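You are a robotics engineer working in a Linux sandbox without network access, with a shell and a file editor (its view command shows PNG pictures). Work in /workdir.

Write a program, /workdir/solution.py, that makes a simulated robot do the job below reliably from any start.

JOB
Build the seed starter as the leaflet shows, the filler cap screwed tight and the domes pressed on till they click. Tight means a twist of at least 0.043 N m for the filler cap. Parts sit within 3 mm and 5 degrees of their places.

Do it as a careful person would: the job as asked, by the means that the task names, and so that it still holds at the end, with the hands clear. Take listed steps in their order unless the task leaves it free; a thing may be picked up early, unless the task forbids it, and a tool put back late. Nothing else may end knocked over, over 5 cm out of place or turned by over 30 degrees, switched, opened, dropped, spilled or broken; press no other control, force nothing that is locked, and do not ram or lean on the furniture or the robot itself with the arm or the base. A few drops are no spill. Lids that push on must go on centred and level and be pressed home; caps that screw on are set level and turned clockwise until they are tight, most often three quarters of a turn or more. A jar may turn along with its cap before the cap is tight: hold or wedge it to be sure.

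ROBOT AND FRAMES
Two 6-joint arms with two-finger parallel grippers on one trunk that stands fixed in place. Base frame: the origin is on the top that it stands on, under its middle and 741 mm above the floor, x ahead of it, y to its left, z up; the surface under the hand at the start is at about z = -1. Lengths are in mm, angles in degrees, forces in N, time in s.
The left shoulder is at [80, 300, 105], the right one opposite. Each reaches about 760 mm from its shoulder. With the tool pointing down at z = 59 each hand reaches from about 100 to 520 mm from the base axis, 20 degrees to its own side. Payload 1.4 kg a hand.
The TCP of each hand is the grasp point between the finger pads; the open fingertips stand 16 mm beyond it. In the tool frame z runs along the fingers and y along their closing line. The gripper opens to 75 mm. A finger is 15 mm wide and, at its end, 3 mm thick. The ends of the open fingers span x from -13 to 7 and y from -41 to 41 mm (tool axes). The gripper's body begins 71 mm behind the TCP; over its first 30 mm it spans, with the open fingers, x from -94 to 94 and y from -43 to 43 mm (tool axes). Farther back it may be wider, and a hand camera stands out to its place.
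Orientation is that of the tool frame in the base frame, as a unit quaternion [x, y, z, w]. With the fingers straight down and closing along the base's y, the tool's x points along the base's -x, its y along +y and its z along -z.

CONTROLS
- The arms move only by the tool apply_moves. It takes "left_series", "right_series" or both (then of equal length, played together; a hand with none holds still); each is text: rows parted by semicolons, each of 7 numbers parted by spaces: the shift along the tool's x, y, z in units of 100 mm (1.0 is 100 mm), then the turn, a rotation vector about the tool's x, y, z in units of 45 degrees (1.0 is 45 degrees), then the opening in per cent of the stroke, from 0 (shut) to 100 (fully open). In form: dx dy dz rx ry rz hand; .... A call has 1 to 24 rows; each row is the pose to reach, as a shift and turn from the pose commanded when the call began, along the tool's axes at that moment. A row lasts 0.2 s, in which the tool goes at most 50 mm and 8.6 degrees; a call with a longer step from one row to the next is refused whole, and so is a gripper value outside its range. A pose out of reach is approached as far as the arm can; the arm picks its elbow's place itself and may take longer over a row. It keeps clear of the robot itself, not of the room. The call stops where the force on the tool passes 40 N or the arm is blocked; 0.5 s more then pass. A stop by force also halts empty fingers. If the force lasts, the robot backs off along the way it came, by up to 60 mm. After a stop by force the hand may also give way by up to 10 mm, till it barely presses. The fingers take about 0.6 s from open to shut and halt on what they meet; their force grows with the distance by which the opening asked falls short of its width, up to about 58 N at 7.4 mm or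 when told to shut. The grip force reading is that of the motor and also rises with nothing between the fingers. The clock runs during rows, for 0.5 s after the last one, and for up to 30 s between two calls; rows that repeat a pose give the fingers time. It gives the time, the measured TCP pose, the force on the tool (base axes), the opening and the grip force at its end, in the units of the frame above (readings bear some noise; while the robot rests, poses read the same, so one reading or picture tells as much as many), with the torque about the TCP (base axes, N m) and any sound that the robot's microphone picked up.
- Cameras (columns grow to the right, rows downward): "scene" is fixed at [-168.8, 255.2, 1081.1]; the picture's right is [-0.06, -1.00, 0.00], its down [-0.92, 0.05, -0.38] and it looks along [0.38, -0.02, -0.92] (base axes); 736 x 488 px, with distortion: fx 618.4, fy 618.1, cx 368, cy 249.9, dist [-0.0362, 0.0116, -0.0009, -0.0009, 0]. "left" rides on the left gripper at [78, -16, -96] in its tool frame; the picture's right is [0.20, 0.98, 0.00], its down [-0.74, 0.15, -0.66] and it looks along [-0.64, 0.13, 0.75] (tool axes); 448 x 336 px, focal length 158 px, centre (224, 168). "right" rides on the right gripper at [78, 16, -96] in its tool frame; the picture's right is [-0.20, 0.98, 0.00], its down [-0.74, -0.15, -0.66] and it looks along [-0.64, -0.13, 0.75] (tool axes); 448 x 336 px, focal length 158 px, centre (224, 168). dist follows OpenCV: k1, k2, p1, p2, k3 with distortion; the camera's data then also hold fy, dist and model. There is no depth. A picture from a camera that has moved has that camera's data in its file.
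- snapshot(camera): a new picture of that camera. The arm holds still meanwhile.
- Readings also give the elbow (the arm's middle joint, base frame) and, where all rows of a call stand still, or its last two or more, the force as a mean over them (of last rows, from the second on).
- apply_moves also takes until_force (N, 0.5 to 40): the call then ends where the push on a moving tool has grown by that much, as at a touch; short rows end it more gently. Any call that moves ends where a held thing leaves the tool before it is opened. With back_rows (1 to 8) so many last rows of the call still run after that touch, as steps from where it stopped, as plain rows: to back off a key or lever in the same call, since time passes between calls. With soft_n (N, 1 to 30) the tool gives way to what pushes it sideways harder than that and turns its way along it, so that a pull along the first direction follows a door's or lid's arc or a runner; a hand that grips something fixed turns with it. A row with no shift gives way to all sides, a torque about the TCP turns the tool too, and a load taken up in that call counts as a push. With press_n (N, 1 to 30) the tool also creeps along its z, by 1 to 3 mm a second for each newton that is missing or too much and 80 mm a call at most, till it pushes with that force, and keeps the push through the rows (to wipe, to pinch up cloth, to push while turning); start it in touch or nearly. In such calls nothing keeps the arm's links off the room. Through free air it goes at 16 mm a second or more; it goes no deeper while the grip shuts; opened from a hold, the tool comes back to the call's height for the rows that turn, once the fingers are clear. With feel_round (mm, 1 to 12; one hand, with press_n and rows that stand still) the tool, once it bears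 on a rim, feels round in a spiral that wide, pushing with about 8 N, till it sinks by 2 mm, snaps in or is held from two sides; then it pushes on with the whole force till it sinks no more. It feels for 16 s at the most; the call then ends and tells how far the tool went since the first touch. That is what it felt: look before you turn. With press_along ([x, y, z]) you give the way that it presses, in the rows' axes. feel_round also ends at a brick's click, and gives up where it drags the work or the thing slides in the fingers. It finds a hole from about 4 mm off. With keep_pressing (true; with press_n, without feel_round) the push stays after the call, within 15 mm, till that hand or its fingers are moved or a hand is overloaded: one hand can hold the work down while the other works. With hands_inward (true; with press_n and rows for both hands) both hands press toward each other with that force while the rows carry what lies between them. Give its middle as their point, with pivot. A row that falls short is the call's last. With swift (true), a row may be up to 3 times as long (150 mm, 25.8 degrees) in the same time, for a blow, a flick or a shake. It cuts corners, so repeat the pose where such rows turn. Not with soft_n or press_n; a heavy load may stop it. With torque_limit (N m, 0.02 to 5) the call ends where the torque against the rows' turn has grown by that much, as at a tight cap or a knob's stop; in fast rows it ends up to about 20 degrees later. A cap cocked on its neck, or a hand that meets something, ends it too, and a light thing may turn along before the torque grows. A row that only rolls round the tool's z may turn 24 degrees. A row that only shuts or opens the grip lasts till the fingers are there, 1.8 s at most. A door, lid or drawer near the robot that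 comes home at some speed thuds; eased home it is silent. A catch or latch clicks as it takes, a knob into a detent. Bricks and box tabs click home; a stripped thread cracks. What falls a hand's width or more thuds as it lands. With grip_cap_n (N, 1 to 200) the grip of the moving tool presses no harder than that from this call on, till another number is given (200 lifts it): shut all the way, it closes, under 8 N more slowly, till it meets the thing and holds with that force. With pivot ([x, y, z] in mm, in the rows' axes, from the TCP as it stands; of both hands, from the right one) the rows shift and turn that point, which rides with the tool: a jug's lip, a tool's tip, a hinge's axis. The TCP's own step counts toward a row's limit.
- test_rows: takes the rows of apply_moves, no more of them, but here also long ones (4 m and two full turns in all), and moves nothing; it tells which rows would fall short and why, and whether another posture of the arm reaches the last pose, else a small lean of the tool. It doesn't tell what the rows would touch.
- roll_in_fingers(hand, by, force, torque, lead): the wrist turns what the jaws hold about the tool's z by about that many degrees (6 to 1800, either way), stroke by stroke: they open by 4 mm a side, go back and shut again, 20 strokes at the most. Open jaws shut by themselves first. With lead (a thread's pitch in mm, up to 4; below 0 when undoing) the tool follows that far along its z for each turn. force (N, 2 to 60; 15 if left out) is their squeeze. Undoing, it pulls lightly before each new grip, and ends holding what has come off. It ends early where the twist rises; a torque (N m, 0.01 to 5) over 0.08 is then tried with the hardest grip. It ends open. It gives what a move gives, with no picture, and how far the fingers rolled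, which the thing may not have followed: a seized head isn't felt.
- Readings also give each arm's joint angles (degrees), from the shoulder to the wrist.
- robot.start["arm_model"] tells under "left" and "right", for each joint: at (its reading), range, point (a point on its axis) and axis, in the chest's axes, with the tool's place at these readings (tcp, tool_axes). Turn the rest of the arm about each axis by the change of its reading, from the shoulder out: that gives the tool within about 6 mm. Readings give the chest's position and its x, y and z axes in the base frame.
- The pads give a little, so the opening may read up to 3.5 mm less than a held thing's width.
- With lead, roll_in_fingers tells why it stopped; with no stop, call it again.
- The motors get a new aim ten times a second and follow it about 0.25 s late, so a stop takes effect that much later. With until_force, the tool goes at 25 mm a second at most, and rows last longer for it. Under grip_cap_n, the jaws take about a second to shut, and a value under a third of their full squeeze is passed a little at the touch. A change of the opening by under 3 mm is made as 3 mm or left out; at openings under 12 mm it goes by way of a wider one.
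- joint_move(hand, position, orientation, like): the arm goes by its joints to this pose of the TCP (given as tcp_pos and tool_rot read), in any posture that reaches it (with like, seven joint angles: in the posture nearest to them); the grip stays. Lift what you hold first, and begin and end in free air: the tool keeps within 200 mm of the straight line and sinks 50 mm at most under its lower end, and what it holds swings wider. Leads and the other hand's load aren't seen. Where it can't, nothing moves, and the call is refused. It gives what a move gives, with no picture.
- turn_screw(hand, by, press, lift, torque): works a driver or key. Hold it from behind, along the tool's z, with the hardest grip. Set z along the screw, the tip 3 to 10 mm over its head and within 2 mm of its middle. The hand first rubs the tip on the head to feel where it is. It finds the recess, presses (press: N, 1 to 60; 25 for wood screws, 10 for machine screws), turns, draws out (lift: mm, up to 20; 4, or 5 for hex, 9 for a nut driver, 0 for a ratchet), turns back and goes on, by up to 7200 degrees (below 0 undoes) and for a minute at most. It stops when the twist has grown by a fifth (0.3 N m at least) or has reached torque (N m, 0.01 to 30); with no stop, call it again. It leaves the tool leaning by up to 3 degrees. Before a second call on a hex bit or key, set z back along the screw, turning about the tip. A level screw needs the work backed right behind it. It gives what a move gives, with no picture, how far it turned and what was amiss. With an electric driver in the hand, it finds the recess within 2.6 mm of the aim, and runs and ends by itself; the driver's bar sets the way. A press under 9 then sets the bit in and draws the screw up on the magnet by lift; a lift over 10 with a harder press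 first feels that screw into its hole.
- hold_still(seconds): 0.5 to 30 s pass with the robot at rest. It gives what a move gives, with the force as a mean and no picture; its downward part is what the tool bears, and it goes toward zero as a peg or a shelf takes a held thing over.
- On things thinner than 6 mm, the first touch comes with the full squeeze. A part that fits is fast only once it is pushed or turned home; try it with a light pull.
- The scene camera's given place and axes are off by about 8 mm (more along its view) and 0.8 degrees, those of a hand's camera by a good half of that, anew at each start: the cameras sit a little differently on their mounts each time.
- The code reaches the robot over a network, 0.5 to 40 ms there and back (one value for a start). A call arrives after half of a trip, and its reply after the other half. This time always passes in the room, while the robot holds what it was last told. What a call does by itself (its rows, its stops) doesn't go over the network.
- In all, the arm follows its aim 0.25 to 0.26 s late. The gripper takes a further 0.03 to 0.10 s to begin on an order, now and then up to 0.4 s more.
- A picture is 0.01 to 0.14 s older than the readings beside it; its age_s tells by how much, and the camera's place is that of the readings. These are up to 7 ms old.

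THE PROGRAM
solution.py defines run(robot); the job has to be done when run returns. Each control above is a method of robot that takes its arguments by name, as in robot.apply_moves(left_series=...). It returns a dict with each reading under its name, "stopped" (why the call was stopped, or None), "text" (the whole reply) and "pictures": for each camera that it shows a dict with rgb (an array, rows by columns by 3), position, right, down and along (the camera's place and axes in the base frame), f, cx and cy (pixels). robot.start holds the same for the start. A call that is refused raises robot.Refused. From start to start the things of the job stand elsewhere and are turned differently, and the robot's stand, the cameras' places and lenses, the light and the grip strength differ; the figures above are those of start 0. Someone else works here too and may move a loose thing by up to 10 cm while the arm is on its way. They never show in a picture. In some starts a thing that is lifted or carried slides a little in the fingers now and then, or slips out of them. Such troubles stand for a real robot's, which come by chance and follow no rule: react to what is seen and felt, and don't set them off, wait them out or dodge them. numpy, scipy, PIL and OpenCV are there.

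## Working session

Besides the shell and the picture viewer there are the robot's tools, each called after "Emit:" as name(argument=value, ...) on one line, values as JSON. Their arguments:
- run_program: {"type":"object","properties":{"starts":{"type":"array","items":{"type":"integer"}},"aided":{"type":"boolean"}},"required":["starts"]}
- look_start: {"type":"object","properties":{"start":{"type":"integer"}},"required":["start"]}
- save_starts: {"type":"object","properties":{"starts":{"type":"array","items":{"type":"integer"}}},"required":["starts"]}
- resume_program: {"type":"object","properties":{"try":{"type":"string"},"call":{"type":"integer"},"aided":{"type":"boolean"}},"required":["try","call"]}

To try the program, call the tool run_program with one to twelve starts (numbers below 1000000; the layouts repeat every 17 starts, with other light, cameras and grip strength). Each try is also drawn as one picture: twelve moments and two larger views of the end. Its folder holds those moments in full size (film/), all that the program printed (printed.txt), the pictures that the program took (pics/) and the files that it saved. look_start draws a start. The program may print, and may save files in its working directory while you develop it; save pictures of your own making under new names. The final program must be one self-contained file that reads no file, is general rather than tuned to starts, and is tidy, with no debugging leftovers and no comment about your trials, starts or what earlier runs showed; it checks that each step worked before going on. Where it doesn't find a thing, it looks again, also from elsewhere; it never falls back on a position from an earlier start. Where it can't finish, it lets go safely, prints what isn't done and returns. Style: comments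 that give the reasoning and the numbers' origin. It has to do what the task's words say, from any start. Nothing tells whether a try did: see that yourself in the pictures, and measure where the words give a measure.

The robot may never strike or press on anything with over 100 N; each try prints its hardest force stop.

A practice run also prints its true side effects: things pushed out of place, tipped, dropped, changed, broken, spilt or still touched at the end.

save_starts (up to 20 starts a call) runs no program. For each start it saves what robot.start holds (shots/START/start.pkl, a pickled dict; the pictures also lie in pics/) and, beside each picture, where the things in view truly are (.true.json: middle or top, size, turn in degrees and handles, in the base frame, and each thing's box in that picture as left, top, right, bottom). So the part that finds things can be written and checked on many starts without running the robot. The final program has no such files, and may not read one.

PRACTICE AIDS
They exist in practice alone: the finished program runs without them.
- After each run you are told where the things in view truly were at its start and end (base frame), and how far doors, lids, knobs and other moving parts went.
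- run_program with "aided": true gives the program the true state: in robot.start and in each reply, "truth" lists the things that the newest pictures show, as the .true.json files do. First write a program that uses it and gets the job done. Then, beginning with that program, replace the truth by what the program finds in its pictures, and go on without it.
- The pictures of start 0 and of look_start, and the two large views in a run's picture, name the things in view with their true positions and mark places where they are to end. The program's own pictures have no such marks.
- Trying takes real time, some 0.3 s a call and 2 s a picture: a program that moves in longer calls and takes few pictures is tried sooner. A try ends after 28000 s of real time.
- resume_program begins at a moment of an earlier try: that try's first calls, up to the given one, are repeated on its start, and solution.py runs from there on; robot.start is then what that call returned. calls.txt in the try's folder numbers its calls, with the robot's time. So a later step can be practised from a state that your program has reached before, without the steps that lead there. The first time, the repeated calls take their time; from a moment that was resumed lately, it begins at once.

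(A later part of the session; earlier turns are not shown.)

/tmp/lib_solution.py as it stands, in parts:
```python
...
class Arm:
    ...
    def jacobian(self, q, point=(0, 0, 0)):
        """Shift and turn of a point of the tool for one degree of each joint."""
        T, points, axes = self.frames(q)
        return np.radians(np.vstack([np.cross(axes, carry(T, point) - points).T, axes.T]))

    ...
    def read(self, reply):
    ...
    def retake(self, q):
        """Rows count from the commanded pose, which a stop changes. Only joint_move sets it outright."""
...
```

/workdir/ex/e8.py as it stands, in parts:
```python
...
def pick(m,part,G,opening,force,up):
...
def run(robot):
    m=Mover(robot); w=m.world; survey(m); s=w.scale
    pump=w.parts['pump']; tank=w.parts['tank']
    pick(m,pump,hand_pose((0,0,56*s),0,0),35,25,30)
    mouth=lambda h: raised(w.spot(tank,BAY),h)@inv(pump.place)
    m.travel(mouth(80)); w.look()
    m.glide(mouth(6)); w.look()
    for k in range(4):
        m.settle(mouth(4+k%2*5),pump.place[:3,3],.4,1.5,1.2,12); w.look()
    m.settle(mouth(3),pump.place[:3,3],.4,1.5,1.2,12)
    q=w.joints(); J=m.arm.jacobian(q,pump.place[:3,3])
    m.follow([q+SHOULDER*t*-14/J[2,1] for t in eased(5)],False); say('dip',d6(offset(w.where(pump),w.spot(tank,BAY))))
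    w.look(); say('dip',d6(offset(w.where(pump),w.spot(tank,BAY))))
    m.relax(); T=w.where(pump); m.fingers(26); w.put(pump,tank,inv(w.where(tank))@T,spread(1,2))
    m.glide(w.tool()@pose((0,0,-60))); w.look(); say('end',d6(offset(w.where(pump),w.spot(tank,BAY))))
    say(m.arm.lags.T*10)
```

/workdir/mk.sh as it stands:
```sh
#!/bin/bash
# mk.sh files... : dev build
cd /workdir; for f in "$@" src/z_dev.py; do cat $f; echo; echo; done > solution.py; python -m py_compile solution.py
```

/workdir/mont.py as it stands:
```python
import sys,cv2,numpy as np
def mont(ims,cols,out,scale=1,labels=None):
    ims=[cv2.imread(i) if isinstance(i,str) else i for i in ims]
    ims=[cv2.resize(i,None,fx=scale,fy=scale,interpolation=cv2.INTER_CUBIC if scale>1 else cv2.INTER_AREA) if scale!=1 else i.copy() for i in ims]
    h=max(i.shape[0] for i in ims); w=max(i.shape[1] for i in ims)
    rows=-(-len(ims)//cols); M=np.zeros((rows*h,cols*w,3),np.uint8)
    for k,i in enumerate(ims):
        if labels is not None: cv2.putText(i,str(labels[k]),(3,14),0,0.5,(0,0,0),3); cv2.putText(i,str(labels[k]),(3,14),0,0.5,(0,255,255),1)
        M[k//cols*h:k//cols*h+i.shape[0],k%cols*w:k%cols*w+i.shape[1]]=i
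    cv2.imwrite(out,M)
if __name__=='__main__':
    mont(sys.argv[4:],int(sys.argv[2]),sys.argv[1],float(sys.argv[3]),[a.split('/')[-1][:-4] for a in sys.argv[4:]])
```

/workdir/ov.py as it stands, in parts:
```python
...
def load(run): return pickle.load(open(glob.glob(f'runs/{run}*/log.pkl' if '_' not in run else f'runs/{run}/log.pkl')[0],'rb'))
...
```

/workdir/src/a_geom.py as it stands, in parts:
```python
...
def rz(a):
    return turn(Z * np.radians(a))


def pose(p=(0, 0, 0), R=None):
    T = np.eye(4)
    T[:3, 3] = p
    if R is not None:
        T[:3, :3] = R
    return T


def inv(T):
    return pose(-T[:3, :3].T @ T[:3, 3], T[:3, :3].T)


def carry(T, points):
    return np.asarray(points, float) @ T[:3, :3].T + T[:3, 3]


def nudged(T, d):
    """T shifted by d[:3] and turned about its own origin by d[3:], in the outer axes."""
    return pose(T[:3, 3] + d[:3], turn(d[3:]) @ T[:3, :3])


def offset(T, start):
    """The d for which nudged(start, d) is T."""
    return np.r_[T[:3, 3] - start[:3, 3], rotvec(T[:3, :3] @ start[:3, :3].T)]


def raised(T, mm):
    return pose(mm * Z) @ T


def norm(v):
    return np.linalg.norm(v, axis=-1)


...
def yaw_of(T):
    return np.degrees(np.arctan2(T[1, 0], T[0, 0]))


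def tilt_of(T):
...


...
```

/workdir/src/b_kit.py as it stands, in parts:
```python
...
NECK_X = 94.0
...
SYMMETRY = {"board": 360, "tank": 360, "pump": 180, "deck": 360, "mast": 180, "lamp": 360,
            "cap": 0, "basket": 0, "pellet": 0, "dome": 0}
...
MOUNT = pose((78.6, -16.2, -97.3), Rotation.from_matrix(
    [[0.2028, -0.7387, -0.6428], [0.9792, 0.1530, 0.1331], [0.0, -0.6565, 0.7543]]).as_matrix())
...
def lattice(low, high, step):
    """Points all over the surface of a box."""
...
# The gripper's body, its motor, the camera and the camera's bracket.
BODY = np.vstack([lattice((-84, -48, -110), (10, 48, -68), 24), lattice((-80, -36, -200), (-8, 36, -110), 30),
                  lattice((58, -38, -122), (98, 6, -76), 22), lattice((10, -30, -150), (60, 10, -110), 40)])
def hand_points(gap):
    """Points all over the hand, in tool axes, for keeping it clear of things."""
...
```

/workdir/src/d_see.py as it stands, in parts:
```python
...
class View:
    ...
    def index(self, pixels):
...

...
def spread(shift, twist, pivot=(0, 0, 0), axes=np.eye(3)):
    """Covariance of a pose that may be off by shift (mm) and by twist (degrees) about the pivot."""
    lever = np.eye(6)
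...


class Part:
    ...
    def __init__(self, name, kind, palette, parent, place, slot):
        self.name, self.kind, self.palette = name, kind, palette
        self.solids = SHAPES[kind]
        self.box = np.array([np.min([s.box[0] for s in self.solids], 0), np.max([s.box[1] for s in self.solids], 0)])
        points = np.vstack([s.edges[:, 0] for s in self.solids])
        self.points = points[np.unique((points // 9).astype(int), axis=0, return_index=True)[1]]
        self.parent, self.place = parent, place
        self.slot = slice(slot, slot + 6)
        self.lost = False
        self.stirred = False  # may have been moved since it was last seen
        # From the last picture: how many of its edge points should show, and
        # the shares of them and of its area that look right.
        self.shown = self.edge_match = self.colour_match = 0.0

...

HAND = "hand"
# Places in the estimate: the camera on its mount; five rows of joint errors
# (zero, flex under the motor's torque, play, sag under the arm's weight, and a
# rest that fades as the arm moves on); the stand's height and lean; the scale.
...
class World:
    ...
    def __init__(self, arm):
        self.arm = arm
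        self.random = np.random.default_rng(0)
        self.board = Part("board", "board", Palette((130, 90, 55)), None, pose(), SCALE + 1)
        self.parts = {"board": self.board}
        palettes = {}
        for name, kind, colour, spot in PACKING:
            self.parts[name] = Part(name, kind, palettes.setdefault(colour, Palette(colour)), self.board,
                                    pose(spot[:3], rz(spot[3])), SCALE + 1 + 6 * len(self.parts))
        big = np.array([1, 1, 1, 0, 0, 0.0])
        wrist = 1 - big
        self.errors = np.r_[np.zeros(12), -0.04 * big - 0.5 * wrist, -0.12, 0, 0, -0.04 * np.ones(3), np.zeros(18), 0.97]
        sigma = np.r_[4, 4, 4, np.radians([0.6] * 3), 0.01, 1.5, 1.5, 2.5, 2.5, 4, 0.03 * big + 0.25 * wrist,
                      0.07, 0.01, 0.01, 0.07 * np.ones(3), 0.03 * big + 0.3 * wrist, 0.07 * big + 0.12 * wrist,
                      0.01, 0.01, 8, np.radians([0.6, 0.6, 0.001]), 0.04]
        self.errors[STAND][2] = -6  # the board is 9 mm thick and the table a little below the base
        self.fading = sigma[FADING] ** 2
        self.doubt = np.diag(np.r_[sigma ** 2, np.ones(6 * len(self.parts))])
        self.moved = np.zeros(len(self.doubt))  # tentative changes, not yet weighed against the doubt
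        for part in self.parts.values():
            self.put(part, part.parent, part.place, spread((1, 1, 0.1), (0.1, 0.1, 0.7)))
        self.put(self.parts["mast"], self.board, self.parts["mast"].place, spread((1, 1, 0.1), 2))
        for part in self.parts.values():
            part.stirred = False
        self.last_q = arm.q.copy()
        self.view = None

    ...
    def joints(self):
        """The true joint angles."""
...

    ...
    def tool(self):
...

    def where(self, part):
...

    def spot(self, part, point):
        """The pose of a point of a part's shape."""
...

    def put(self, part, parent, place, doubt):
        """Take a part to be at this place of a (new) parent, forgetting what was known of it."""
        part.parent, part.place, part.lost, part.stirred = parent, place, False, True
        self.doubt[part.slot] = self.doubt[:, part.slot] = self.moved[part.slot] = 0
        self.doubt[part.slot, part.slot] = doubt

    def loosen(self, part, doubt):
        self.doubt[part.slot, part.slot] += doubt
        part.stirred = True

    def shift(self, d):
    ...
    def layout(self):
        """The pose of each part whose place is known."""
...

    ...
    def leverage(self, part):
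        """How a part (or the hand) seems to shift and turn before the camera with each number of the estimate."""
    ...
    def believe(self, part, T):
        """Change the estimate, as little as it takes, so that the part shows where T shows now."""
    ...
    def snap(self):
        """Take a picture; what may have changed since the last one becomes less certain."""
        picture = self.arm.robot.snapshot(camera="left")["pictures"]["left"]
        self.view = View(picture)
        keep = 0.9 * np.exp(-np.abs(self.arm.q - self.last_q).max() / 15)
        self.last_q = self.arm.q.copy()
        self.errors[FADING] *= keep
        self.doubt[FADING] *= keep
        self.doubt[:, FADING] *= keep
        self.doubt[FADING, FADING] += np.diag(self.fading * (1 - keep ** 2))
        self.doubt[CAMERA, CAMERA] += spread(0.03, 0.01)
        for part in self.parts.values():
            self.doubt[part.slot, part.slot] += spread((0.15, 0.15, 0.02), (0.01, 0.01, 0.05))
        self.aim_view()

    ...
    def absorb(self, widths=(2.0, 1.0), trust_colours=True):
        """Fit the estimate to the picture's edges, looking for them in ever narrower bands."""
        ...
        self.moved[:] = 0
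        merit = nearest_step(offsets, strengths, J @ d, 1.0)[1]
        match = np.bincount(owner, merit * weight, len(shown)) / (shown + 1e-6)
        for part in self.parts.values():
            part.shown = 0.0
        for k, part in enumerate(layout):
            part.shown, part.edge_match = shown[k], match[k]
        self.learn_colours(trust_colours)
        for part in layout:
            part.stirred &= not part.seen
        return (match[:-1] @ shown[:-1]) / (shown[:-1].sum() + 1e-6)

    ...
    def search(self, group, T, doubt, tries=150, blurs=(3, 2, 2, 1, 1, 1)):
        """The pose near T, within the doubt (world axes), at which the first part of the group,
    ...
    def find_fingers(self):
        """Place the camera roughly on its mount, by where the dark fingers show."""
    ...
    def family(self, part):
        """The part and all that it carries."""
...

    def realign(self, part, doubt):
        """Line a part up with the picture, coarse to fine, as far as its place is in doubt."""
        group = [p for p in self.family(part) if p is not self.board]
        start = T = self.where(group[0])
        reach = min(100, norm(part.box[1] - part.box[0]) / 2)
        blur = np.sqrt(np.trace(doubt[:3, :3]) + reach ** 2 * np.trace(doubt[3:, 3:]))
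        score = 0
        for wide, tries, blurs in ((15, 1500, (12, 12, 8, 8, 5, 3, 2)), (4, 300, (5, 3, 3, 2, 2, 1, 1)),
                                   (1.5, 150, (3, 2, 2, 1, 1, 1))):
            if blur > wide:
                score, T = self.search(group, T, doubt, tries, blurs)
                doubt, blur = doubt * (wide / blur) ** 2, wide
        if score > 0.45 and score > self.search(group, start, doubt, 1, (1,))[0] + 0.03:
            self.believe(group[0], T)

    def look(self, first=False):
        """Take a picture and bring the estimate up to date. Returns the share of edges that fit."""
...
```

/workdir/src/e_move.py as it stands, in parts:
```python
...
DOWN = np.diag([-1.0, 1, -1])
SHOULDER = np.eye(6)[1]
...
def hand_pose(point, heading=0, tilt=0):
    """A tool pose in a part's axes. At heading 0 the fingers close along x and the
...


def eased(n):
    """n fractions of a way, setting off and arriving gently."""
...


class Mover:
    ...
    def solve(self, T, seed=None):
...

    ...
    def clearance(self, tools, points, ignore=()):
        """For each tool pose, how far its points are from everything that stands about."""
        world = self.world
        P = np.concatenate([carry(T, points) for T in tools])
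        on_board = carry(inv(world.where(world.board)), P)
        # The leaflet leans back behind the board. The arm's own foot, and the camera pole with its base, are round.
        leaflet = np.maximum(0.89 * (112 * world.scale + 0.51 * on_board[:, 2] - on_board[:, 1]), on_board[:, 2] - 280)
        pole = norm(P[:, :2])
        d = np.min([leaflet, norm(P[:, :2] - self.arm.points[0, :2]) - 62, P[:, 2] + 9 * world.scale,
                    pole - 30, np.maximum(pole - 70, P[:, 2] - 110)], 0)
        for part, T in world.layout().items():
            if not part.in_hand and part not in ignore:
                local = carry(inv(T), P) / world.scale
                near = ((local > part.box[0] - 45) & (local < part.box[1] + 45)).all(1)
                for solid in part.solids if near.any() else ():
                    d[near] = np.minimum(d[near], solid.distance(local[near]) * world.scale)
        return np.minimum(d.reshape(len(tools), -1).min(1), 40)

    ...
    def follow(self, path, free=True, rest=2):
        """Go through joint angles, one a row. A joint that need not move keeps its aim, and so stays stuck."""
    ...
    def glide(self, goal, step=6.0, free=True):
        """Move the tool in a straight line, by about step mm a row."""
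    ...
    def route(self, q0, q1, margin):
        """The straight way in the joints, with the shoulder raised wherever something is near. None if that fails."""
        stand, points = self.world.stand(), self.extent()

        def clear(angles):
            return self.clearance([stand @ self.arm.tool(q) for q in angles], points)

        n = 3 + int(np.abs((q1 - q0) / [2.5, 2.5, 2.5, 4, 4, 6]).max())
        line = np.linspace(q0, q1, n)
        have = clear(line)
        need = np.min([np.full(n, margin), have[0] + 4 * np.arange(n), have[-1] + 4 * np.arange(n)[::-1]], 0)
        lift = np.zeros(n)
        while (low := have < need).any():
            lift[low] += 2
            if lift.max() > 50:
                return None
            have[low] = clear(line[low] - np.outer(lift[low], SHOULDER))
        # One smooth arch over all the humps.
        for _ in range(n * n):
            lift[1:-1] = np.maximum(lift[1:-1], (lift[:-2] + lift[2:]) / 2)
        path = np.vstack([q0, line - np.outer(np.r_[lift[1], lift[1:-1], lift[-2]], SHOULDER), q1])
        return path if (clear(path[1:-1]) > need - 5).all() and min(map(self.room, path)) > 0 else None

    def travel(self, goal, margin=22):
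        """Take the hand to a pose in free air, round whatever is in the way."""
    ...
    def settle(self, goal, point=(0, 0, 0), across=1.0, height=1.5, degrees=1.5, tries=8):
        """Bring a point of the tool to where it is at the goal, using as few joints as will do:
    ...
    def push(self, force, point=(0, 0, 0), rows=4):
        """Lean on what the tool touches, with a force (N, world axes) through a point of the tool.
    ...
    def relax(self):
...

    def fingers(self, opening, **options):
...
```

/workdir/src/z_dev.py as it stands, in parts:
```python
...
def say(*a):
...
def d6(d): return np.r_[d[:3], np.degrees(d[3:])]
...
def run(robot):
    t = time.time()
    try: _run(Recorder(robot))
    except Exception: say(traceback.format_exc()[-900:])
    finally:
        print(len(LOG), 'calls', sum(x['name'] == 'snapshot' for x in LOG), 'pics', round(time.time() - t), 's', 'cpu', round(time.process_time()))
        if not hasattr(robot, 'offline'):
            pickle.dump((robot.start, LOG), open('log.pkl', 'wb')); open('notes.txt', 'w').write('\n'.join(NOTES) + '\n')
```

View /workdir/v/a.png

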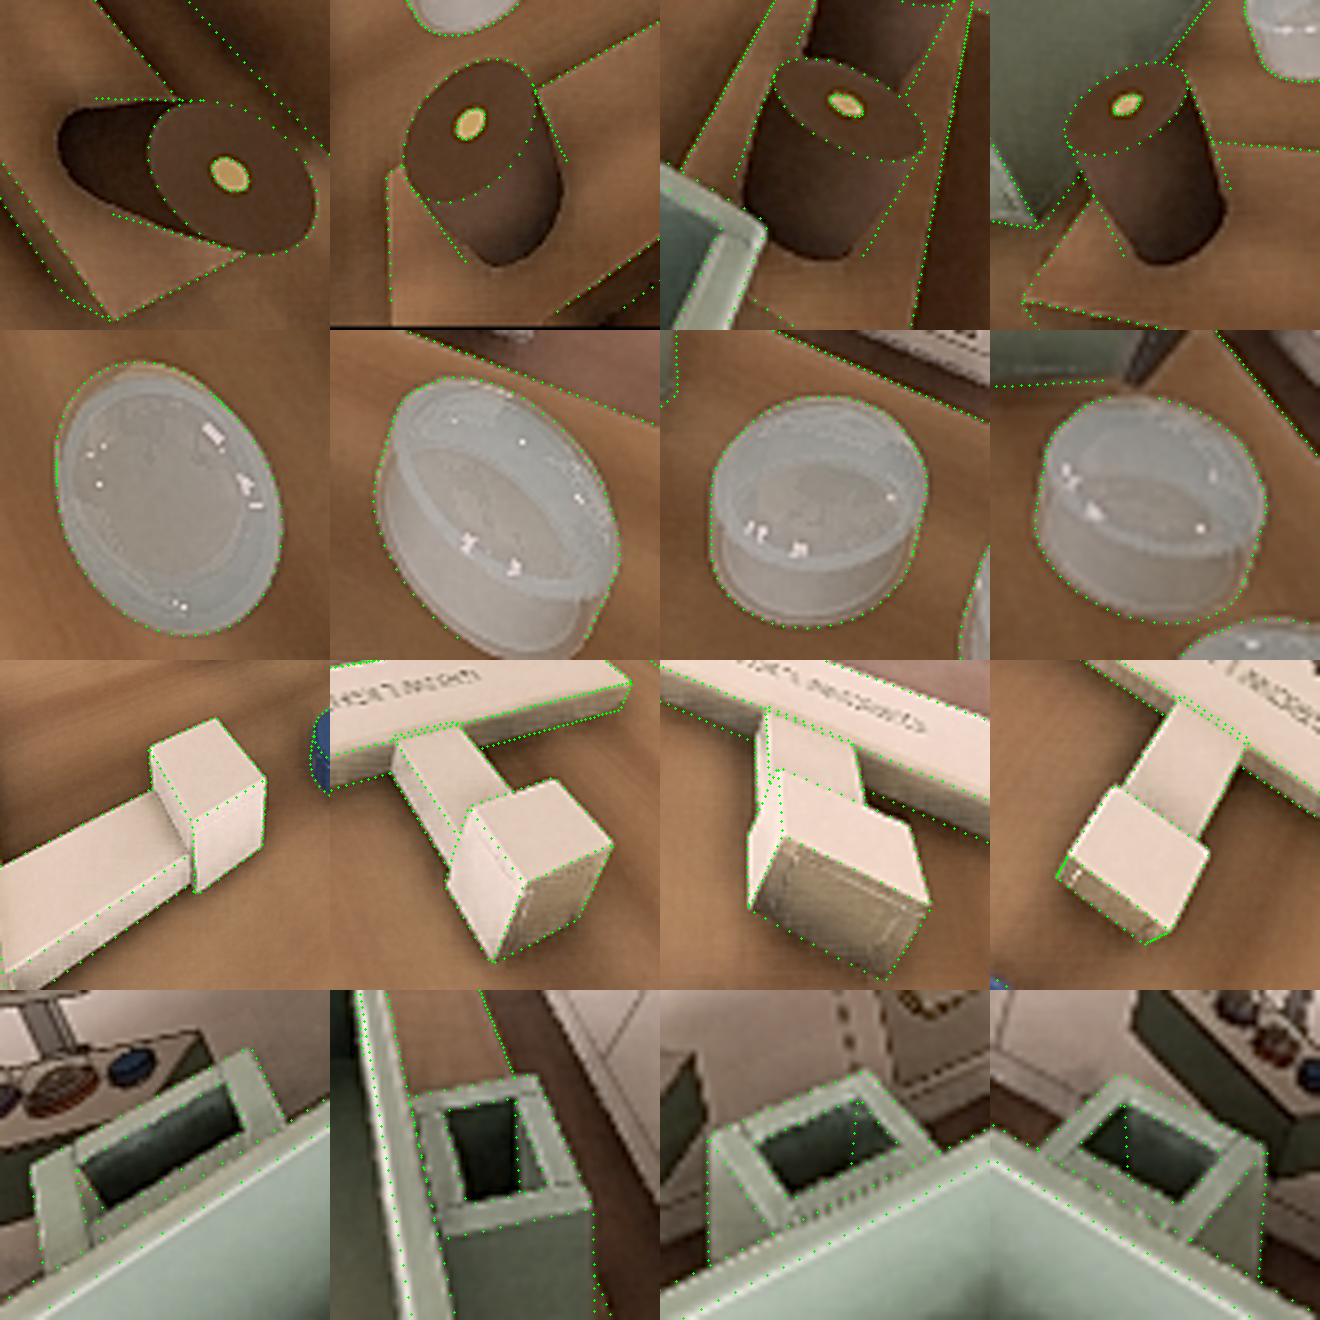

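```bash
cd /workdir && sed -i "s/if not hasattr(robot, 'offline'):/if type(robot).__name__ != 'Offline':/" src/z_dev.py && sed -i 's/^import sys,cv2,numpy as np/import sys,os,cv2,numpy as np\nif os.path.exists("v\/a.png"): os.remove("v\/a.png")/' mont.py && python - <<'E'
s=open('/workdir/ex/e8.py').read()
s=s.replace("range(4)","range(2)")
s+='''    deck=w.parts['deck']
    pick(m,deck,hand_pose((5*s,0,19.5),0,0),50,40,25)
    mouth=lambda h: raised(w.spot(tank,(0,0,75)),h)@inv(deck.place)
    m.travel(mouth(25)); w.look()
    m.glide(mouth(6)); w.look()
    m.settle(mouth(3),deck.place[:3,3],.6,1.5,.5,12); w.look()
    q=w.joints(); J=m.arm.jacobian(q,deck.place[:3,3])
    m.follow([q+SHOULDER*t*-16/J[2,1] for t in eased(5)],False); say('dip',d6(offset(w.where(deck),w.spot(tank,(0,0,75)))))
    w.look(); say('dip',d6(offset(w.where(deck),w.spot(tank,(0,0,75)))))
    m.relax(); T=w.where(deck); m.fingers(45); w.put(deck,tank,inv(w.where(tank))@T,spread(1,2))
    m.glide(w.tool()@pose((0,0,-40))); w.look(); say('end',d6(offset(w.where(deck),w.spot(tank,(0,0,75)))))
    m.travel(w.where(w.board)@hand_pose((60,-90,110),20,20)); w.look(); say('end',d6(offset(w.where(deck),w.spot(tank,(0,0,75)))))
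'''
open('/workdir/ex/e8.py','w').write(s)
E
./mk.sh src/[a-e]_*.py ex/e8.py
```

```text
(no output)
```

Emit:
run_program(starts=[4])

```text
start 4: the program ran to its end; ended at 108 s after 69 calls; force stops 0; side effects: ss deck is still touched; picture: runs/013_start4/film.png
truly, at the start (base frame, mm): mini pump middle [256.0, 523.0, 35.0], turned -96.0 degrees; pod deck middle [247.0, 333.0, 19.0], turned -96.0 degrees; yellow pod basket middle [215.0, 152.0, 33.0], turned -96.0 degrees; peat pellet middle [309.0, 142.0, 32.0], turned -96.0 degrees; purple pod basket middle [208.0, 87.0, 33.0], turned -96.0 degrees; peat pellet middle [302.0, 76.0, 32.0], turned -96.0 degrees; orange pod basket middle [201.0, 21.0, 33.0], turned -96.0 degrees; peat pellet middle [295.0, 11.0, 32.0], turned -96.0 degrees; lamp mast middle [453.0, 501.0, 103.0], turned -96.0 degrees; lamp head middle [365.0, 604.0, 17.0], turned 174.0 degrees; filler cap middle [345.0, 513.0, 11.0], turned -96.0 degrees; pod dome middle [403.0, 131.0, 19.0], turned -96.0 degrees; pod dome middle [396.0, 66.0, 19.0], turned -96.0 degrees; pod dome middle [389.0, 1.0, 19.0], turned -96.0 degrees; planter tank middle [400.0, 317.0, 41.0], turned -96.0 degrees; potting board middle [334.0, 324.0, 20.0], turned -96.0 degrees
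truly, at the end (base frame, mm): mini pump middle [378.0, 232.0, 41.0], turned -97.0 degrees; pod deck middle [249.0, 333.0, 44.0], turned -96.0 degrees; yellow pod basket middle [215.0, 152.0, 33.0], turned -96.0 degrees; peat pellet middle [309.0, 142.0, 32.0], turned -96.0 degrees; purple pod basket middle [208.0, 87.0, 33.0], turned -96.0 degrees; peat pellet middle [302.0, 76.0, 32.0], turned -96.0 degrees; orange pod basket middle [201.0, 21.0, 33.0], turned -96.0 degrees; peat pellet middle [295.0, 11.0, 32.0], turned -96.0 degrees; lamp mast middle [453.0, 501.0, 103.0], turned -96.0 degrees; lamp head middle [365.0, 604.0, 17.0], turned 174.0 degrees; filler cap middle [345.0, 513.0, 11.0], turned -96.0 degrees; pod dome middle [403.0, 131.0, 19.0], turned -96.0 degrees; pod dome middle [396.0, 66.0, 19.0], turned -96.0 degrees; pod dome middle [389.0, 1.0, 19.0], turned -96.0 degrees; potting board middle [334.0, 324.0, 20.0], turned -96.0 degrees; guest tray leaflet middle [541.0, -252.0, 127.0], turned -96.0 degrees
[15] scale 246.80 [-0.4  0.2  0.5 -0.3  2.1] [-5.  -3.8  4.3] 6.30
[23] gap 12.10 21.10
[24] gap 12.10 21.10
[26] in hand [-0.2 -1.7 -0.8  0.1  0.  -0.2]
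[46] dip [-0.8 -0.3 -5.7  0.4  0.8  0. ]
[47] dip [-1.1 -0.1 -5.7  0.4  0.8  0.1]
[51] end [-1.5 -0.5 -5.7 -1.   0.2  0.3]
[51] [[ 0.4 -1.9 -5.1  2.7  0.5  1. ]
 [-0.7  1.2  0.9 -0.  -0.4 -2.8]]
[66] gap 22.30 33.20
[67] gap 22.30 32.50
[69] in hand [-0.1 -0.8  3.3 -0.2 -0.1  0.8]
[69] Traceback (most recent call last):
  File "solution.py", line 1291, in run
    try: _run(Recorder(robot))
         ~~~~^^^^^^^^^^^^^^^^^
  File "solution.py", line 1235, in run
    m.travel(mouth(25)); w.look()
    ~~~~~~~~^^^^^^^^^^^
  File "solution.py", line 1154, in travel
    raise Trouble("there is no free way")
<run_path>.Trouble: there is no free way

69 calls 21 pics 136 s cpu 9
```

```bash
cd /workdir && head -40 runs/013_start4/notes.txt; python ov.py 013 10 11 15 17 20 21 -z 2 -c 110,80,340,300
```

```text
[3] look#1 0.57 pump:74/0.80/0.27 deck:428/0.67/0.26 lamp:137/0.75/0.28 dome 2:37/0.90/0.34 dome 3:29/0.87/0.33
[5] look#2 0.74
[7] look#3 0.64 mast:29/0.79/0.22 pellet 3:20/0.08/0.95
[9] look#4 0.66
[11] look#5 0.77
[13] look#6 0.72
[15] look#7 0.74 mast:115/0.37/0.34
[15] scale 246.80 [-0.4  0.2  0.5 -0.3  2.1] [-5.  -3.8  4.3] 6.30
[17] look#8 0.74
[19] look#9 0.75
[21] settle True 1 [ 0.2  0.9 -1.6 -0.1  0.2 -0.1] -> [ 0.3  0.2  0.6 -0.1 -0.2  0.1]
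[22] look#10 0.76
[23] gap 12.10 21.10
[24] gap 12.10 21.10
[26] look#11 0.77 pump:74/0.90/0.79
[26] in hand [-0.2 -1.7 -0.8  0.1  0.  -0.2]
[28] look#12 0.80 pump:75/0.73/0.71
[30] look#13 0.76 pump:76/0.59/0.57
[33] settle True 3 [ 0.3 -0.5 -2.1  0.1  0.   0.2] -> [ 0.2  0.1 -0.4 -0.3 -0.1 -0.5]
[34] look#14 0.78 pump:75/0.60/0.58
[38] settle True 4 [ 0.5  0.3  4.4 -0.3  0.  -0.4] -> [ 0.2  0.   1.1 -0.1  0.7  0.1]
[39] look#15 0.79 pump:75/0.59/0.58
[45] settle True 6 [-0.2  0.1 -4.9 -0.1  0.8  0.1] -> [ 0.3  0.3 -1.1 -0.2  0.3 -0.1]
[46] dip [-0.8 -0.3 -5.7  0.4  0.8  0. ]
[47] look#16 0.78 pump:61/0.49/0.46
[47] dip [-1.1 -0.1 -5.7  0.4  0.8  0.1]
[51] look#17 0.84
[51] end [-1.5 -0.5 -5.7 -1.   0.2  0.3]
[51] [[ 0.4 -1.9 -5.1  2.7  0.5  1. ]
 [-0.7  1.2  0.9 -0.  -0.4 -2.8]]
[53] look#18 0.81
[55] look#19 0.79
[64] settle False 8 [ 2.9 -0.7 -3.9  0.  -0.5 -0.2] -> [ 2.6 -0.3 -3.7  0.1 -0.4 -0.2]
[65] look#20 0.77
[66] gap 22.30 33.20
[67] gap 22.30 32.50
[69] look#21 0.81 deck:543/0.81/0.83
[69] in hand [-0.1 -0.8  3.3 -0.2 -0.1  0.8]
[69] Traceback (most recent call last):
  File "solution.py", line 1291, in run
```

View /workdir/v/a.png

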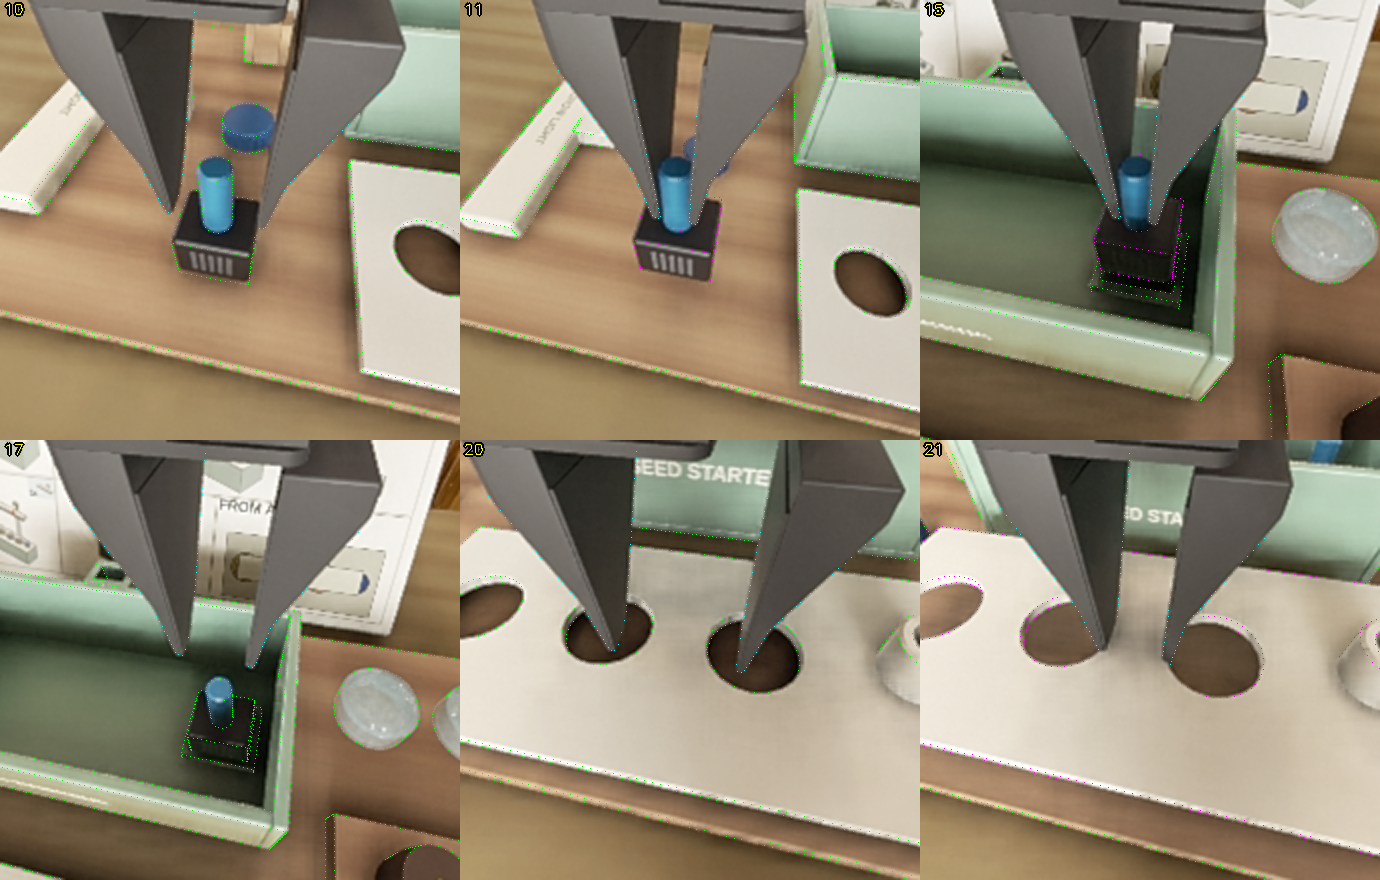

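```bash
cd /workdir && cat > lg.py <<'E'
import sys,numpy as np
from ov import load
np.set_printoptions(precision=1,suppress=True,linewidth=200)
L=load(sys.argv[1])[1]
for i in range(int(sys.argv[2]),min(len(L),int(sys.argv[3]))+1):
    x=L[i-1]; o=x['o']
    if 'left_tcp_pos' in o: print(i,x['name'][:5],o['clock'],o['left_tcp_pos'],np.array(o['left_joint angles'])[[0,1,3,4,5,6]],'F',o['left_force'],o['left_moment'],o['left_finger_gap'],o['left_grasp_force'],o['stopped'] or '')
    else: print(i,x['name'])
E
python lg.py 013 52 69; python - <<'E'
import sys; sys.path.insert(0,'/workdir')
import os; os.chdir('/workdir')
from ov import load
L=load('013')[1]
print([round(x['scale']*250,1) for x in L if 'scale' in x])
E
```

```text
52 apply 87.3 [246.4, 328.3, 63.5] [ -5.5  -7.3 125.5  61.7  90.  -14. ] F [0.5, -0.8, 1.5] [0.08, 0.08, 0.07] 50.0 0.0 
53 snapshot
54 apply 89.8 [245.1, 330.1, 43.1] [ -5.6  -6.4 129.5  56.6  90.4 -14.1] F [-0.3, -1.4, 2.2] [-0.11, 0.08, 0.05] 50.0 0.1 
55 snapshot
56 apply 92.3 [243.0, 331.1, 26.6] [ -5.8  -5.  132.4  52.7  90.5 -14.2] F [-2.0, -2.1, 5.8] [0.1, -0.39, -0.02] 50.0 0.0 
57 apply 93.4 [242.8, 329.6, 26.2] [ -5.7  -4.9 132.4  52.6  90.1 -14.1] F [-3.4, -1.2, 7.0] [0.3, -0.9, 0.01] 50.0 0.1 
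58 apply 95.2 [242.8, 329.6, 26.2] [ -5.8  -5.  132.4  52.6  90.1 -14. ] F [-2.2, -2.3, 8.4] [0.42, -0.75, -0.2] 49.8 0.2 
59 apply 96.3 [242.8, 329.6, 26.2] [ -5.8  -5.  132.4  52.6  90.1 -14. ] F [-3.2, -1.9, 8.2] [0.44, -0.76, -0.18] 49.8 0.1 
60 apply 97.5 [242.9, 329.6, 26.2] [ -5.8  -5.  132.4  52.6  90.1 -14. ] F [-3.3, -1.8, 9.2] [0.37, -0.72, -0.17] 49.8 0.0 
61 apply 98.6 [242.9, 329.6, 26.2] [ -5.8  -5.  132.4  52.6  90.1 -14. ] F [-2.6, -1.6, 8.9] [0.38, -0.72, -0.16] 49.8 0.1 
62 apply 99.7 [242.9, 329.6, 26.2] [ -5.8  -5.  132.4  52.6  90.1 -13.9] F [-2.2, -2.5, 8.0] [0.38, -0.68, -0.16] 49.8 0.1 
63 apply 100.9 [242.9, 329.6, 26.2] [ -5.8  -5.  132.4  52.6  90.1 -13.9] F [-2.7, -1.7, 8.2] [0.33, -0.64, -0.14] 49.8 0.0 
64 apply 102.0 [242.9, 329.6, 26.2] [ -5.8  -5.  132.4  52.6  90.1 -13.9] F [-3.3, -1.1, 7.5] [0.37, -0.63, -0.15] 49.8 0.0 
65 snapshot
66 apply 104.7 [244.5, 329.2, 26.0] [ -5.9  -4.9 132.4  52.2  90.  -13.4] F [-2.8, -2.5, 10.3] [0.46, -0.97, -0.18] 22.3 33.2 
67 apply 105.8 [244.5, 329.2, 25.9] [ -5.9  -4.9 132.4  52.2  90.  -13.4] F [-4.0, -1.1, 9.6] [0.3, -0.95, -0.1] 22.3 32.5 
68 apply 108.2 [245.0, 328.9, 51.6] [ -5.9  -6.8 127.9  58.8  89.9 -13.4] F [-0.3, 0.2, -4.1] [0.11, -0.07, -0.02] 22.3 32.6 
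69 snapshot
[np.float64(239.9), np.float64(241.6), np.float64(243.8), np.float64(244.7), np.float64(246.3), np.float64(247.0), np.float64(246.8), np.float64(246.8), np.float64(246.8), np.float64(246.8), np.float64(246.8), np.float64(247.1), np.float64(247.3), np.float64(247.5), np.float64(247.5), np.float64(247.6), np.float64(247.7), np.float64(248.0), np.float64(247.9), np.float64(247.9), np.float64(247.8)]
```

```bash
cd /workdir && ls runs/013_start4/film/; python -c "
import cv2;print(cv2.imread('runs/013_start4/film.png').shape)"
```

```text
00_0s.png
01_16s.png
02_25s.png
03_40s.png
04_46s.png
05_57s.png
06_63s.png
07_75s.png
08_82s.png
09_95s.png
10_101s.png
11_108s.png
(1000, 1280, 3)
```

View /workdir/runs/013_start4/film.png

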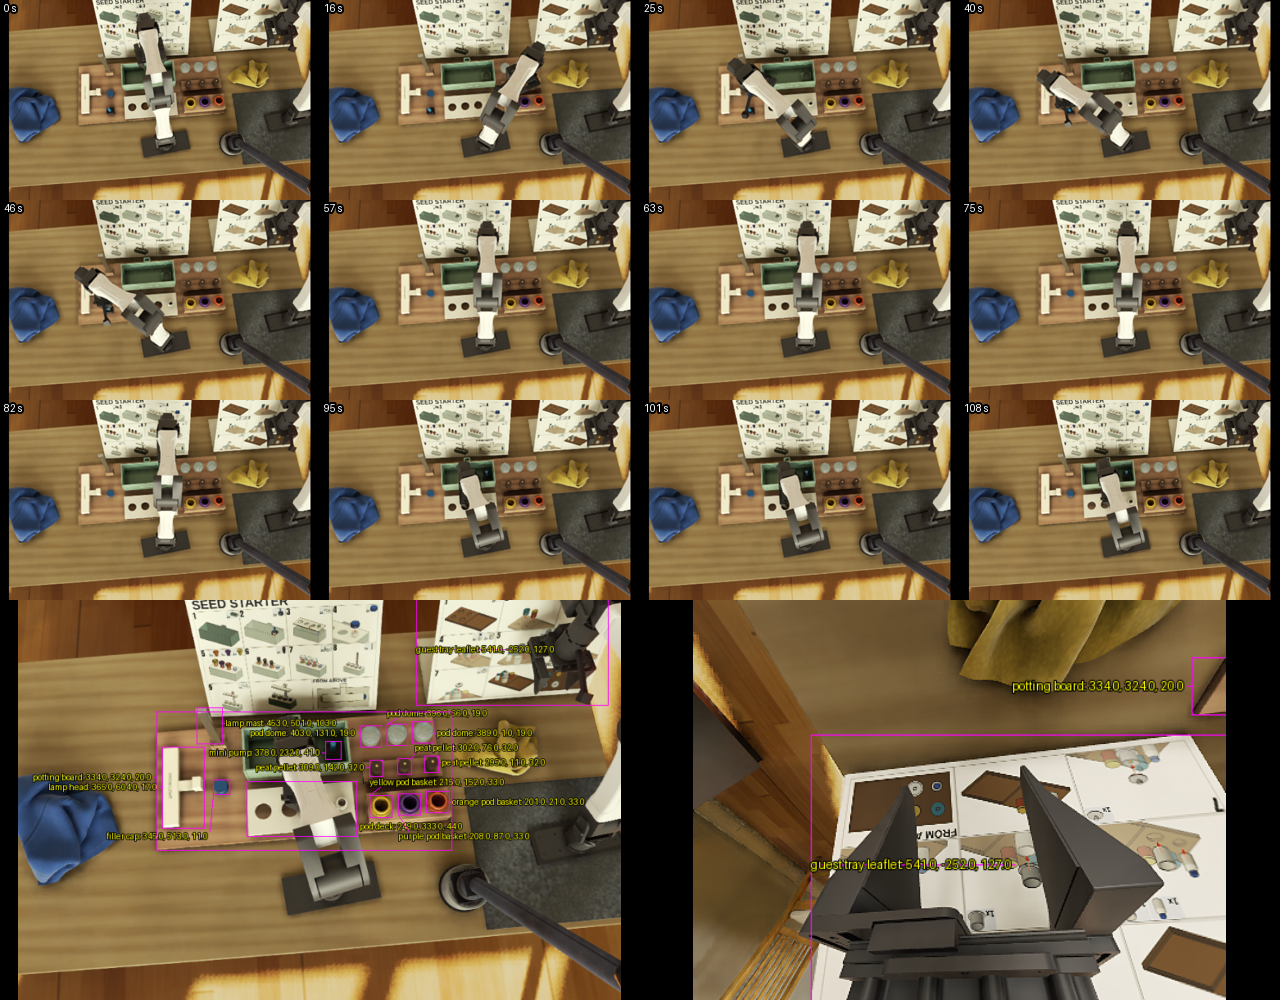

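```bash
cd /workdir && python - <<'E'
s=open('/workdir/src/d_see.py').read()
i=s.index("    def realign(self")
s=s[:i]+'''    def realign(self, part, jump):
        """Line a part up with the picture, coarse to fine. Beyond its usual doubt,
        it may have jumped (a covariance in its carrier's axes)."""
        group = [p for p in self.family(part) if p is not self.board]
        start = T = self.where(group[0])
        H = self.leverage(group[0])
        doubt = 2 * H @ self.doubt @ H.T + H[:, part.slot] @ jump @ H[:, part.slot].T
        reach = min(100, norm(part.box[1] - part.box[0]) / 2)
        blur = np.sqrt(np.trace(doubt[:3, :3]) + reach ** 2 * np.trace(doubt[3:, 3:]))
        score = 0
        for wide, tries, blurs in ((15, 1500, (12, 12, 8, 8, 5, 3, 2)), (4, 300, (5, 3, 3, 2, 2, 1, 1)),
                                   (1.5, 150, (3, 2, 2, 1, 1, 1))):
            if blur > wide:
                score, T = self.search(group, T, doubt, tries, blurs)
                doubt, blur = doubt * (wide / blur) ** 2, wide
        if score > 0.45 and score > self.search(group, start, doubt, 1, (1,))[0] + 0.06:
            self.loosen(part, jump)
            self.believe(group[0], T)

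    def look(self, *watched, first=False):
        """Take a picture and bring the estimate up to date, allowing that the watched parts
        have been pushed and that the held one has slid. Returns the share of edges that fit."""
        self.snap()
        if first:
            self.find_fingers()
        self.realign(self.board, NUDGE)
        for part in self.layout():
            if part.parent == HAND:
                self.realign(part, spread((4, 0.3, 4), (2, 8, 2), -part.place[:3, 3]))
            elif part in watched:
                self.realign(part, NUDGE if part.parent is self.board else spread(1.5, 2))
        return self.absorb((3, 2, 1.4, 1), trust_colours=False) if first else self.absorb()
'''
s=s.replace("        self.stirred = False  # may have been moved since it was last seen\n","").replace("        part.stirred = True\n","")
s=s.replace("part.parent, part.place, part.lost, part.stirred = parent, place, False, True","part.parent, part.place, part.lost = parent, place, False")
s=s.replace("        for part in layout:\n            part.stirred &= not part.seen\n","").replace("        for part in self.parts.values():\n            part.stirred = False\n","")
s=s.replace("            self.doubt[part.slot, part.slot] += spread((0.15, 0.15, 0.02), (0.01, 0.01, 0.05))","""            self.loosen(part, spread((0.15, 0.03, 0.15), (0.1, 0.3, 0.1), -part.place[:3, 3]) if part.parent == HAND
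                        else spread((0.15, 0.15, 0.02), (0.01, 0.01, 0.05)))""")
s=s.replace('HAND = "hand"\n','HAND = "hand"\nNUDGE = spread((5, 5, 0.01), (0.01, 0.01, 2))  # what a careless touch does to a standing thing\n')
open('/workdir/src/d_see.py','w').write(s)

s=open('/workdir/src/e_move.py').read()
s=s.replace("The arm's own foot, and the camera pole with its base, are round.","The robot's camera pole has a wide foot.")
s=s.replace('''[leaflet, norm(P[:, :2] - self.arm.points[0, :2]) - 62, P[:, 2] + 9 * world.scale,
                    pole''','''[leaflet, P[:, 2] + 9 * world.scale, pole''')
s=s.replace('''            return self.clearance([stand @ self.arm.tool(q) for q in angles], points)
''','''            # Height counts as well, since something may have been put in the way unseen.
            tools = [stand @ self.arm.tool(q) for q in angles]
            return np.c_[self.clearance(tools, points), [carry(T, points)[:, 2].min() / 3 for T in tools]]
''')
s=s.replace('''        need = np.min([np.full(n, margin), have[0] + 4 * np.arange(n), have[-1] + 4 * np.arange(n)[::-1]], 0)
''','''        ramp = 4 * np.arange(n)[:, None]
        need = np.minimum(margin, np.minimum(have[0] + ramp, have[-1] + ramp[::-1]))
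''')
s=s.replace("(low := have < need).any()","(low := (have < need).any(1)).any()")
open('/workdir/src/e_move.py','w').write(s)
s=open('/workdir/src/b_kit.py').read()
s=s.replace("lattice((-84, -48, -110), (10, 48, -68), 24)","lattice((-94, -48, -110), (10, 48, -66), 24)")
open('/workdir/src/b_kit.py','w').write(s)
E
cat > src/f_hand.py <<'E'
# ---------------------------------------------------------------- taking and setting

ANY_WAY = range(-180, 180, 15)
FINGERTIP = 16.3  # mm beyond the TCP
STANDOFF = 40.0  # the hand comes and goes along its fingers, over this distance

# How each kind of part is held: its width there, the squeeze (N), and the ways
# to take it, best first, as (spot for the fingertips, headings, tilts).
GRIPS = {
    "pump": (12.8, 25, [((0, 0, 38), ANY_WAY, (0, 10, 20))]),
    "deck": (24, 45, [((x, 0, 7), (0, 180), (0, -8, 8)) for x in (5, -57)]),
    "cap": (35, 12, [((0, 0, 3), ANY_WAY, (0,))]),
    "basket": (50.2, 12, [((0, 0, 42), ANY_WAY, (0, 10, 20))]),
    "pellet": (28.4, 5, [((0, 0, 44), ANY_WAY, (10, 20, 0, 30))]),
    "dome": (48.8, 10, [((0, 0, 5), ANY_WAY, (0, 10, 20))]),
    "mast": (19.4, 40, [((0, 0, 120), (0, 180), (30, 38, 22, 45))]),
    "lamp": (28.6, 50, [((0, 37.7, 5), (0, 180), (30, 36, 42, 0, 12))]),
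}


def backed(T, mm=STANDOFF):
    return T @ pose(-mm * Z)


class Handler(Mover):
    """Chooses grips, takes parts and sets them down."""

    def comfort(self, T, opening, part):
        """How well the hand can work on a part in this pose: -inf if not at all."""
        points = hand_points(opening)
        clear = self.clearance([T, raised(T, 8), backed(T)], points, self.world.family(part))
        # The camera's middle has to stay 95 mm from the axis of the arm's foot.
        foot = min(norm(carry(at, MOUNT[:3, 3])[:2] - self.arm.points[0, :2]) for at in (T, backed(T))) - 95
        if clear.min() < 0.5 or foot < 0 or (q := self.solve(T)) is None:
            return -np.inf
        room = min(self.room(q), self.room(self.solve(backed(T), q)))
        if room < 4:
            return -np.inf
        return min(clear[1:].min(), 9) + 0.5 * min(room, 12) + 0.3 * min(foot, 20) - 0.02 * abs(q[5])

    def best_turn(self, part, seat, grip, known):
        """Of the turns that leave a part looking the same in its seat, the handiest: its comfort and the seat so turned."""
        options = []
        for angle in range(0, 360, SYMMETRY[part.kind] or 15):
            turned = seat @ pose(R=rz(angle))
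            key = tuple((turned @ grip).round(2).ravel())
            if key not in known:
                known[key] = self.comfort(turned @ grip, GRIPS[part.kind][0] * self.world.scale + 8, part)
            options.append((known[key], turned))
        return max(options, key=lambda option: option[0])

    def best_grip(self, part, source, seat):
        """The grip (the tool in the part's axes) that best takes a part from the source to the seat, and its merit."""
        width, _, ways = GRIPS[part.kind]
        best, known = (-np.inf, None), {}
        for i, (spot, headings, tilts) in enumerate(ways):
            for k, tilt in enumerate(tilts):
                for heading in headings:
                    grip = hand_pose(np.array(spot) * self.world.scale + FINGERTIP * Z, heading, tilt)
                    merit = self.comfort(source @ grip, width * self.world.scale + 14, part) - 3 * i - k
                    if merit > -np.inf:
                        merit += self.best_turn(part, seat, grip, known)[0]
                    if merit > best[0]:
                        best = merit, grip
        return best

    def take(self, part, grip, rise):
        """Grip a part, lift it by rise mm and make sure that it is in the hand."""
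        world = self.world
        width, squeeze, _ = GRIPS[part.kind]
        self.arm.opening = width * world.scale + 14
        self.travel(backed(world.where(part) @ grip))
        world.look(part)
        self.glide(backed(world.where(part) @ grip, 20))
        world.look(part)
        self.settle(backed(world.where(part) @ grip, 20), across=2, height=3, degrees=2, tries=2)
        self.glide(world.where(part) @ grip, free=False)
        self.settle(world.where(part) @ grip, across=1.2, height=1.2, tries=3)
        place = inv(world.tool()) @ world.where(part)
        self.fingers(0, grip_cap_n=squeeze)
        # The closing fingers centre the part between them.
        place[1, 3] -= carry(place, grip[:3, 3])[1]
        world.put(part, HAND, place, spread((1.5, 0.3, 0.7), (0.7, 1.5, 1.5), -place[:3, 3]))
        self.glide(raised(world.tool(), rise), free=False)
        world.look()

    def dip(self, mm, point):
        """Lower a point of the tool by the shoulder alone. The other joints stay stuck, so the aim is kept."""
        q = self.world.joints()
        slope = self.arm.jacobian(q, point)[2, 1]
        self.follow([q - SHOULDER * t * mm / slope for t in eased(4)], free=False)

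    def hover(self, goal, point, play, degrees):
        """Settle 3 mm short of a tool pose, on the arc along which a dip reaches it."""
        arc = self.arm.jacobian(self.world.joints())[:, 1]
        return self.settle(nudged(goal, 3 * arc / arc[2]), point, play, 1.5, degrees, tries=10)

    def let_go(self, parent):
        world, part = self.world, self.held
        self.relax()
        world.put(part, parent, inv(world.where(parent)) @ world.where(part), spread(1.5, 2))
        self.fingers(self.arm.gap + 9)
        self.glide(backed(world.tool()), free=False)
E
cat > ex/e9.py <<'E'
def survey(m):
    w=m.world
    m.arm.retake(m.arm.solve(pose((380,292,135),DOWN)))
    m.follow([m.reach(pose((250,340,160),DOWN))])
    w.put(w.board,None,pose((345,375,0),rz(-90)),spread((25,50,.01),(.01,.01,5)))
    w.look(first=True)
    for p,h,t in [((0,-100,140),70,0),((130,-90,125),10,20),((190,-90,110),-70,0),((40,-90,120),-90,0),((-130,-110,115),-30,15),((-200,-110,105),50,0)]:
        m.travel(w.where(w.board)@hand_pose(p,h,t),30); w.look()
def rel(m,tag,part,parent,spot):
    w=m.world; T=inv(w.spot(parent,spot))@w.where(part); say(tag,part.name,T[:3,3]/w.scale,'tilt',float(tilt_of(T)),'yaw',float(yaw_of(T)),'F',m.arm.force,'gap',m.arm.gap,m.arm.reply['left_grasp_force'])
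def trial(m,name,parent,mouth,rise,dip,deep=0,play=.5,deg=1.2):
    w=m.world; part=w.parts[name]; parent=w.parts[parent]; tank=w.parts['tank']
    merit,grip=m.best_grip(part,w.where(part),w.spot(parent,mouth)); say(name,merit,m.solve(w.where(part)@grip))
    m.take(part,grip,rise); say('in hand',d6(offset(inv(part.place),grip)),m.arm.gap)
    seat=inv(w.where(parent))@m.best_turn(part,w.spot(parent,mouth),inv(part.place),{})[1]
    at=lambda h: raised(w.where(parent)@seat,h)@inv(part.place)
    m.travel(at(20)); w.look(tank)
    m.glide(at(5)); w.look()
    m.hover(at(0),part.place[:3,3],play,deg); w.look(); m.hover(at(0),part.place[:3,3],play,deg)
    m.dip(3+dip,part.place[:3,3]); rel(m,'dip',part,parent,mouth)
    if deep:
        m.glide(at(-deep),free=False); rel(m,'deep',part,parent,mouth)
    w.look(tank); rel(m,'seen',part,parent,mouth)
    return part,parent,mouth
def done(m,part,parent,mouth):
    m.let_go(parent); m.world.look(m.world.parts['tank'],part); rel(m,'end',part,parent,mouth)
def run(robot):
    m=Handler(robot); w=m.world; survey(m)
    done(m,*trial(m,'deck','tank',(0,0,75),25,12,0,.6,.5))
    done(m,*trial(m,'yellow basket','deck',(-88,0,12.2),52,5,46,1.5))
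    done(m,*trial(m,'pellet 1','yellow basket',(0,0,55),35,5,40,1.5))
    a=trial(m,'dome 1','yellow basket',(0,0,55),40,10)
    for f in (5,10,15,20,26):
        m.push(-f*Z,a[0].place[:3,3]); rel(m,f'push {f}',*a)
    done(m,*a)
    a=trial(m,'cap','deck',(NECK_X,0,32.2),25,12)
    for k in range(2):
        m.arm.read(robot.roll_in_fingers(hand='left',by=400,force=8,torque=0.06,lead=3)); m.arm.aim=m.arm.q; m.arm.aim_known=False; m.arm.opening=m.arm.gap
        print(m.arm.reply['text'][-400:]); rel(m,'roll',*a); w.look(w.parts['tank'])
    done(m,*a)
E
./mk.sh src/[a-f]_*.py ex/e9.py
```

```text
(no output)
```

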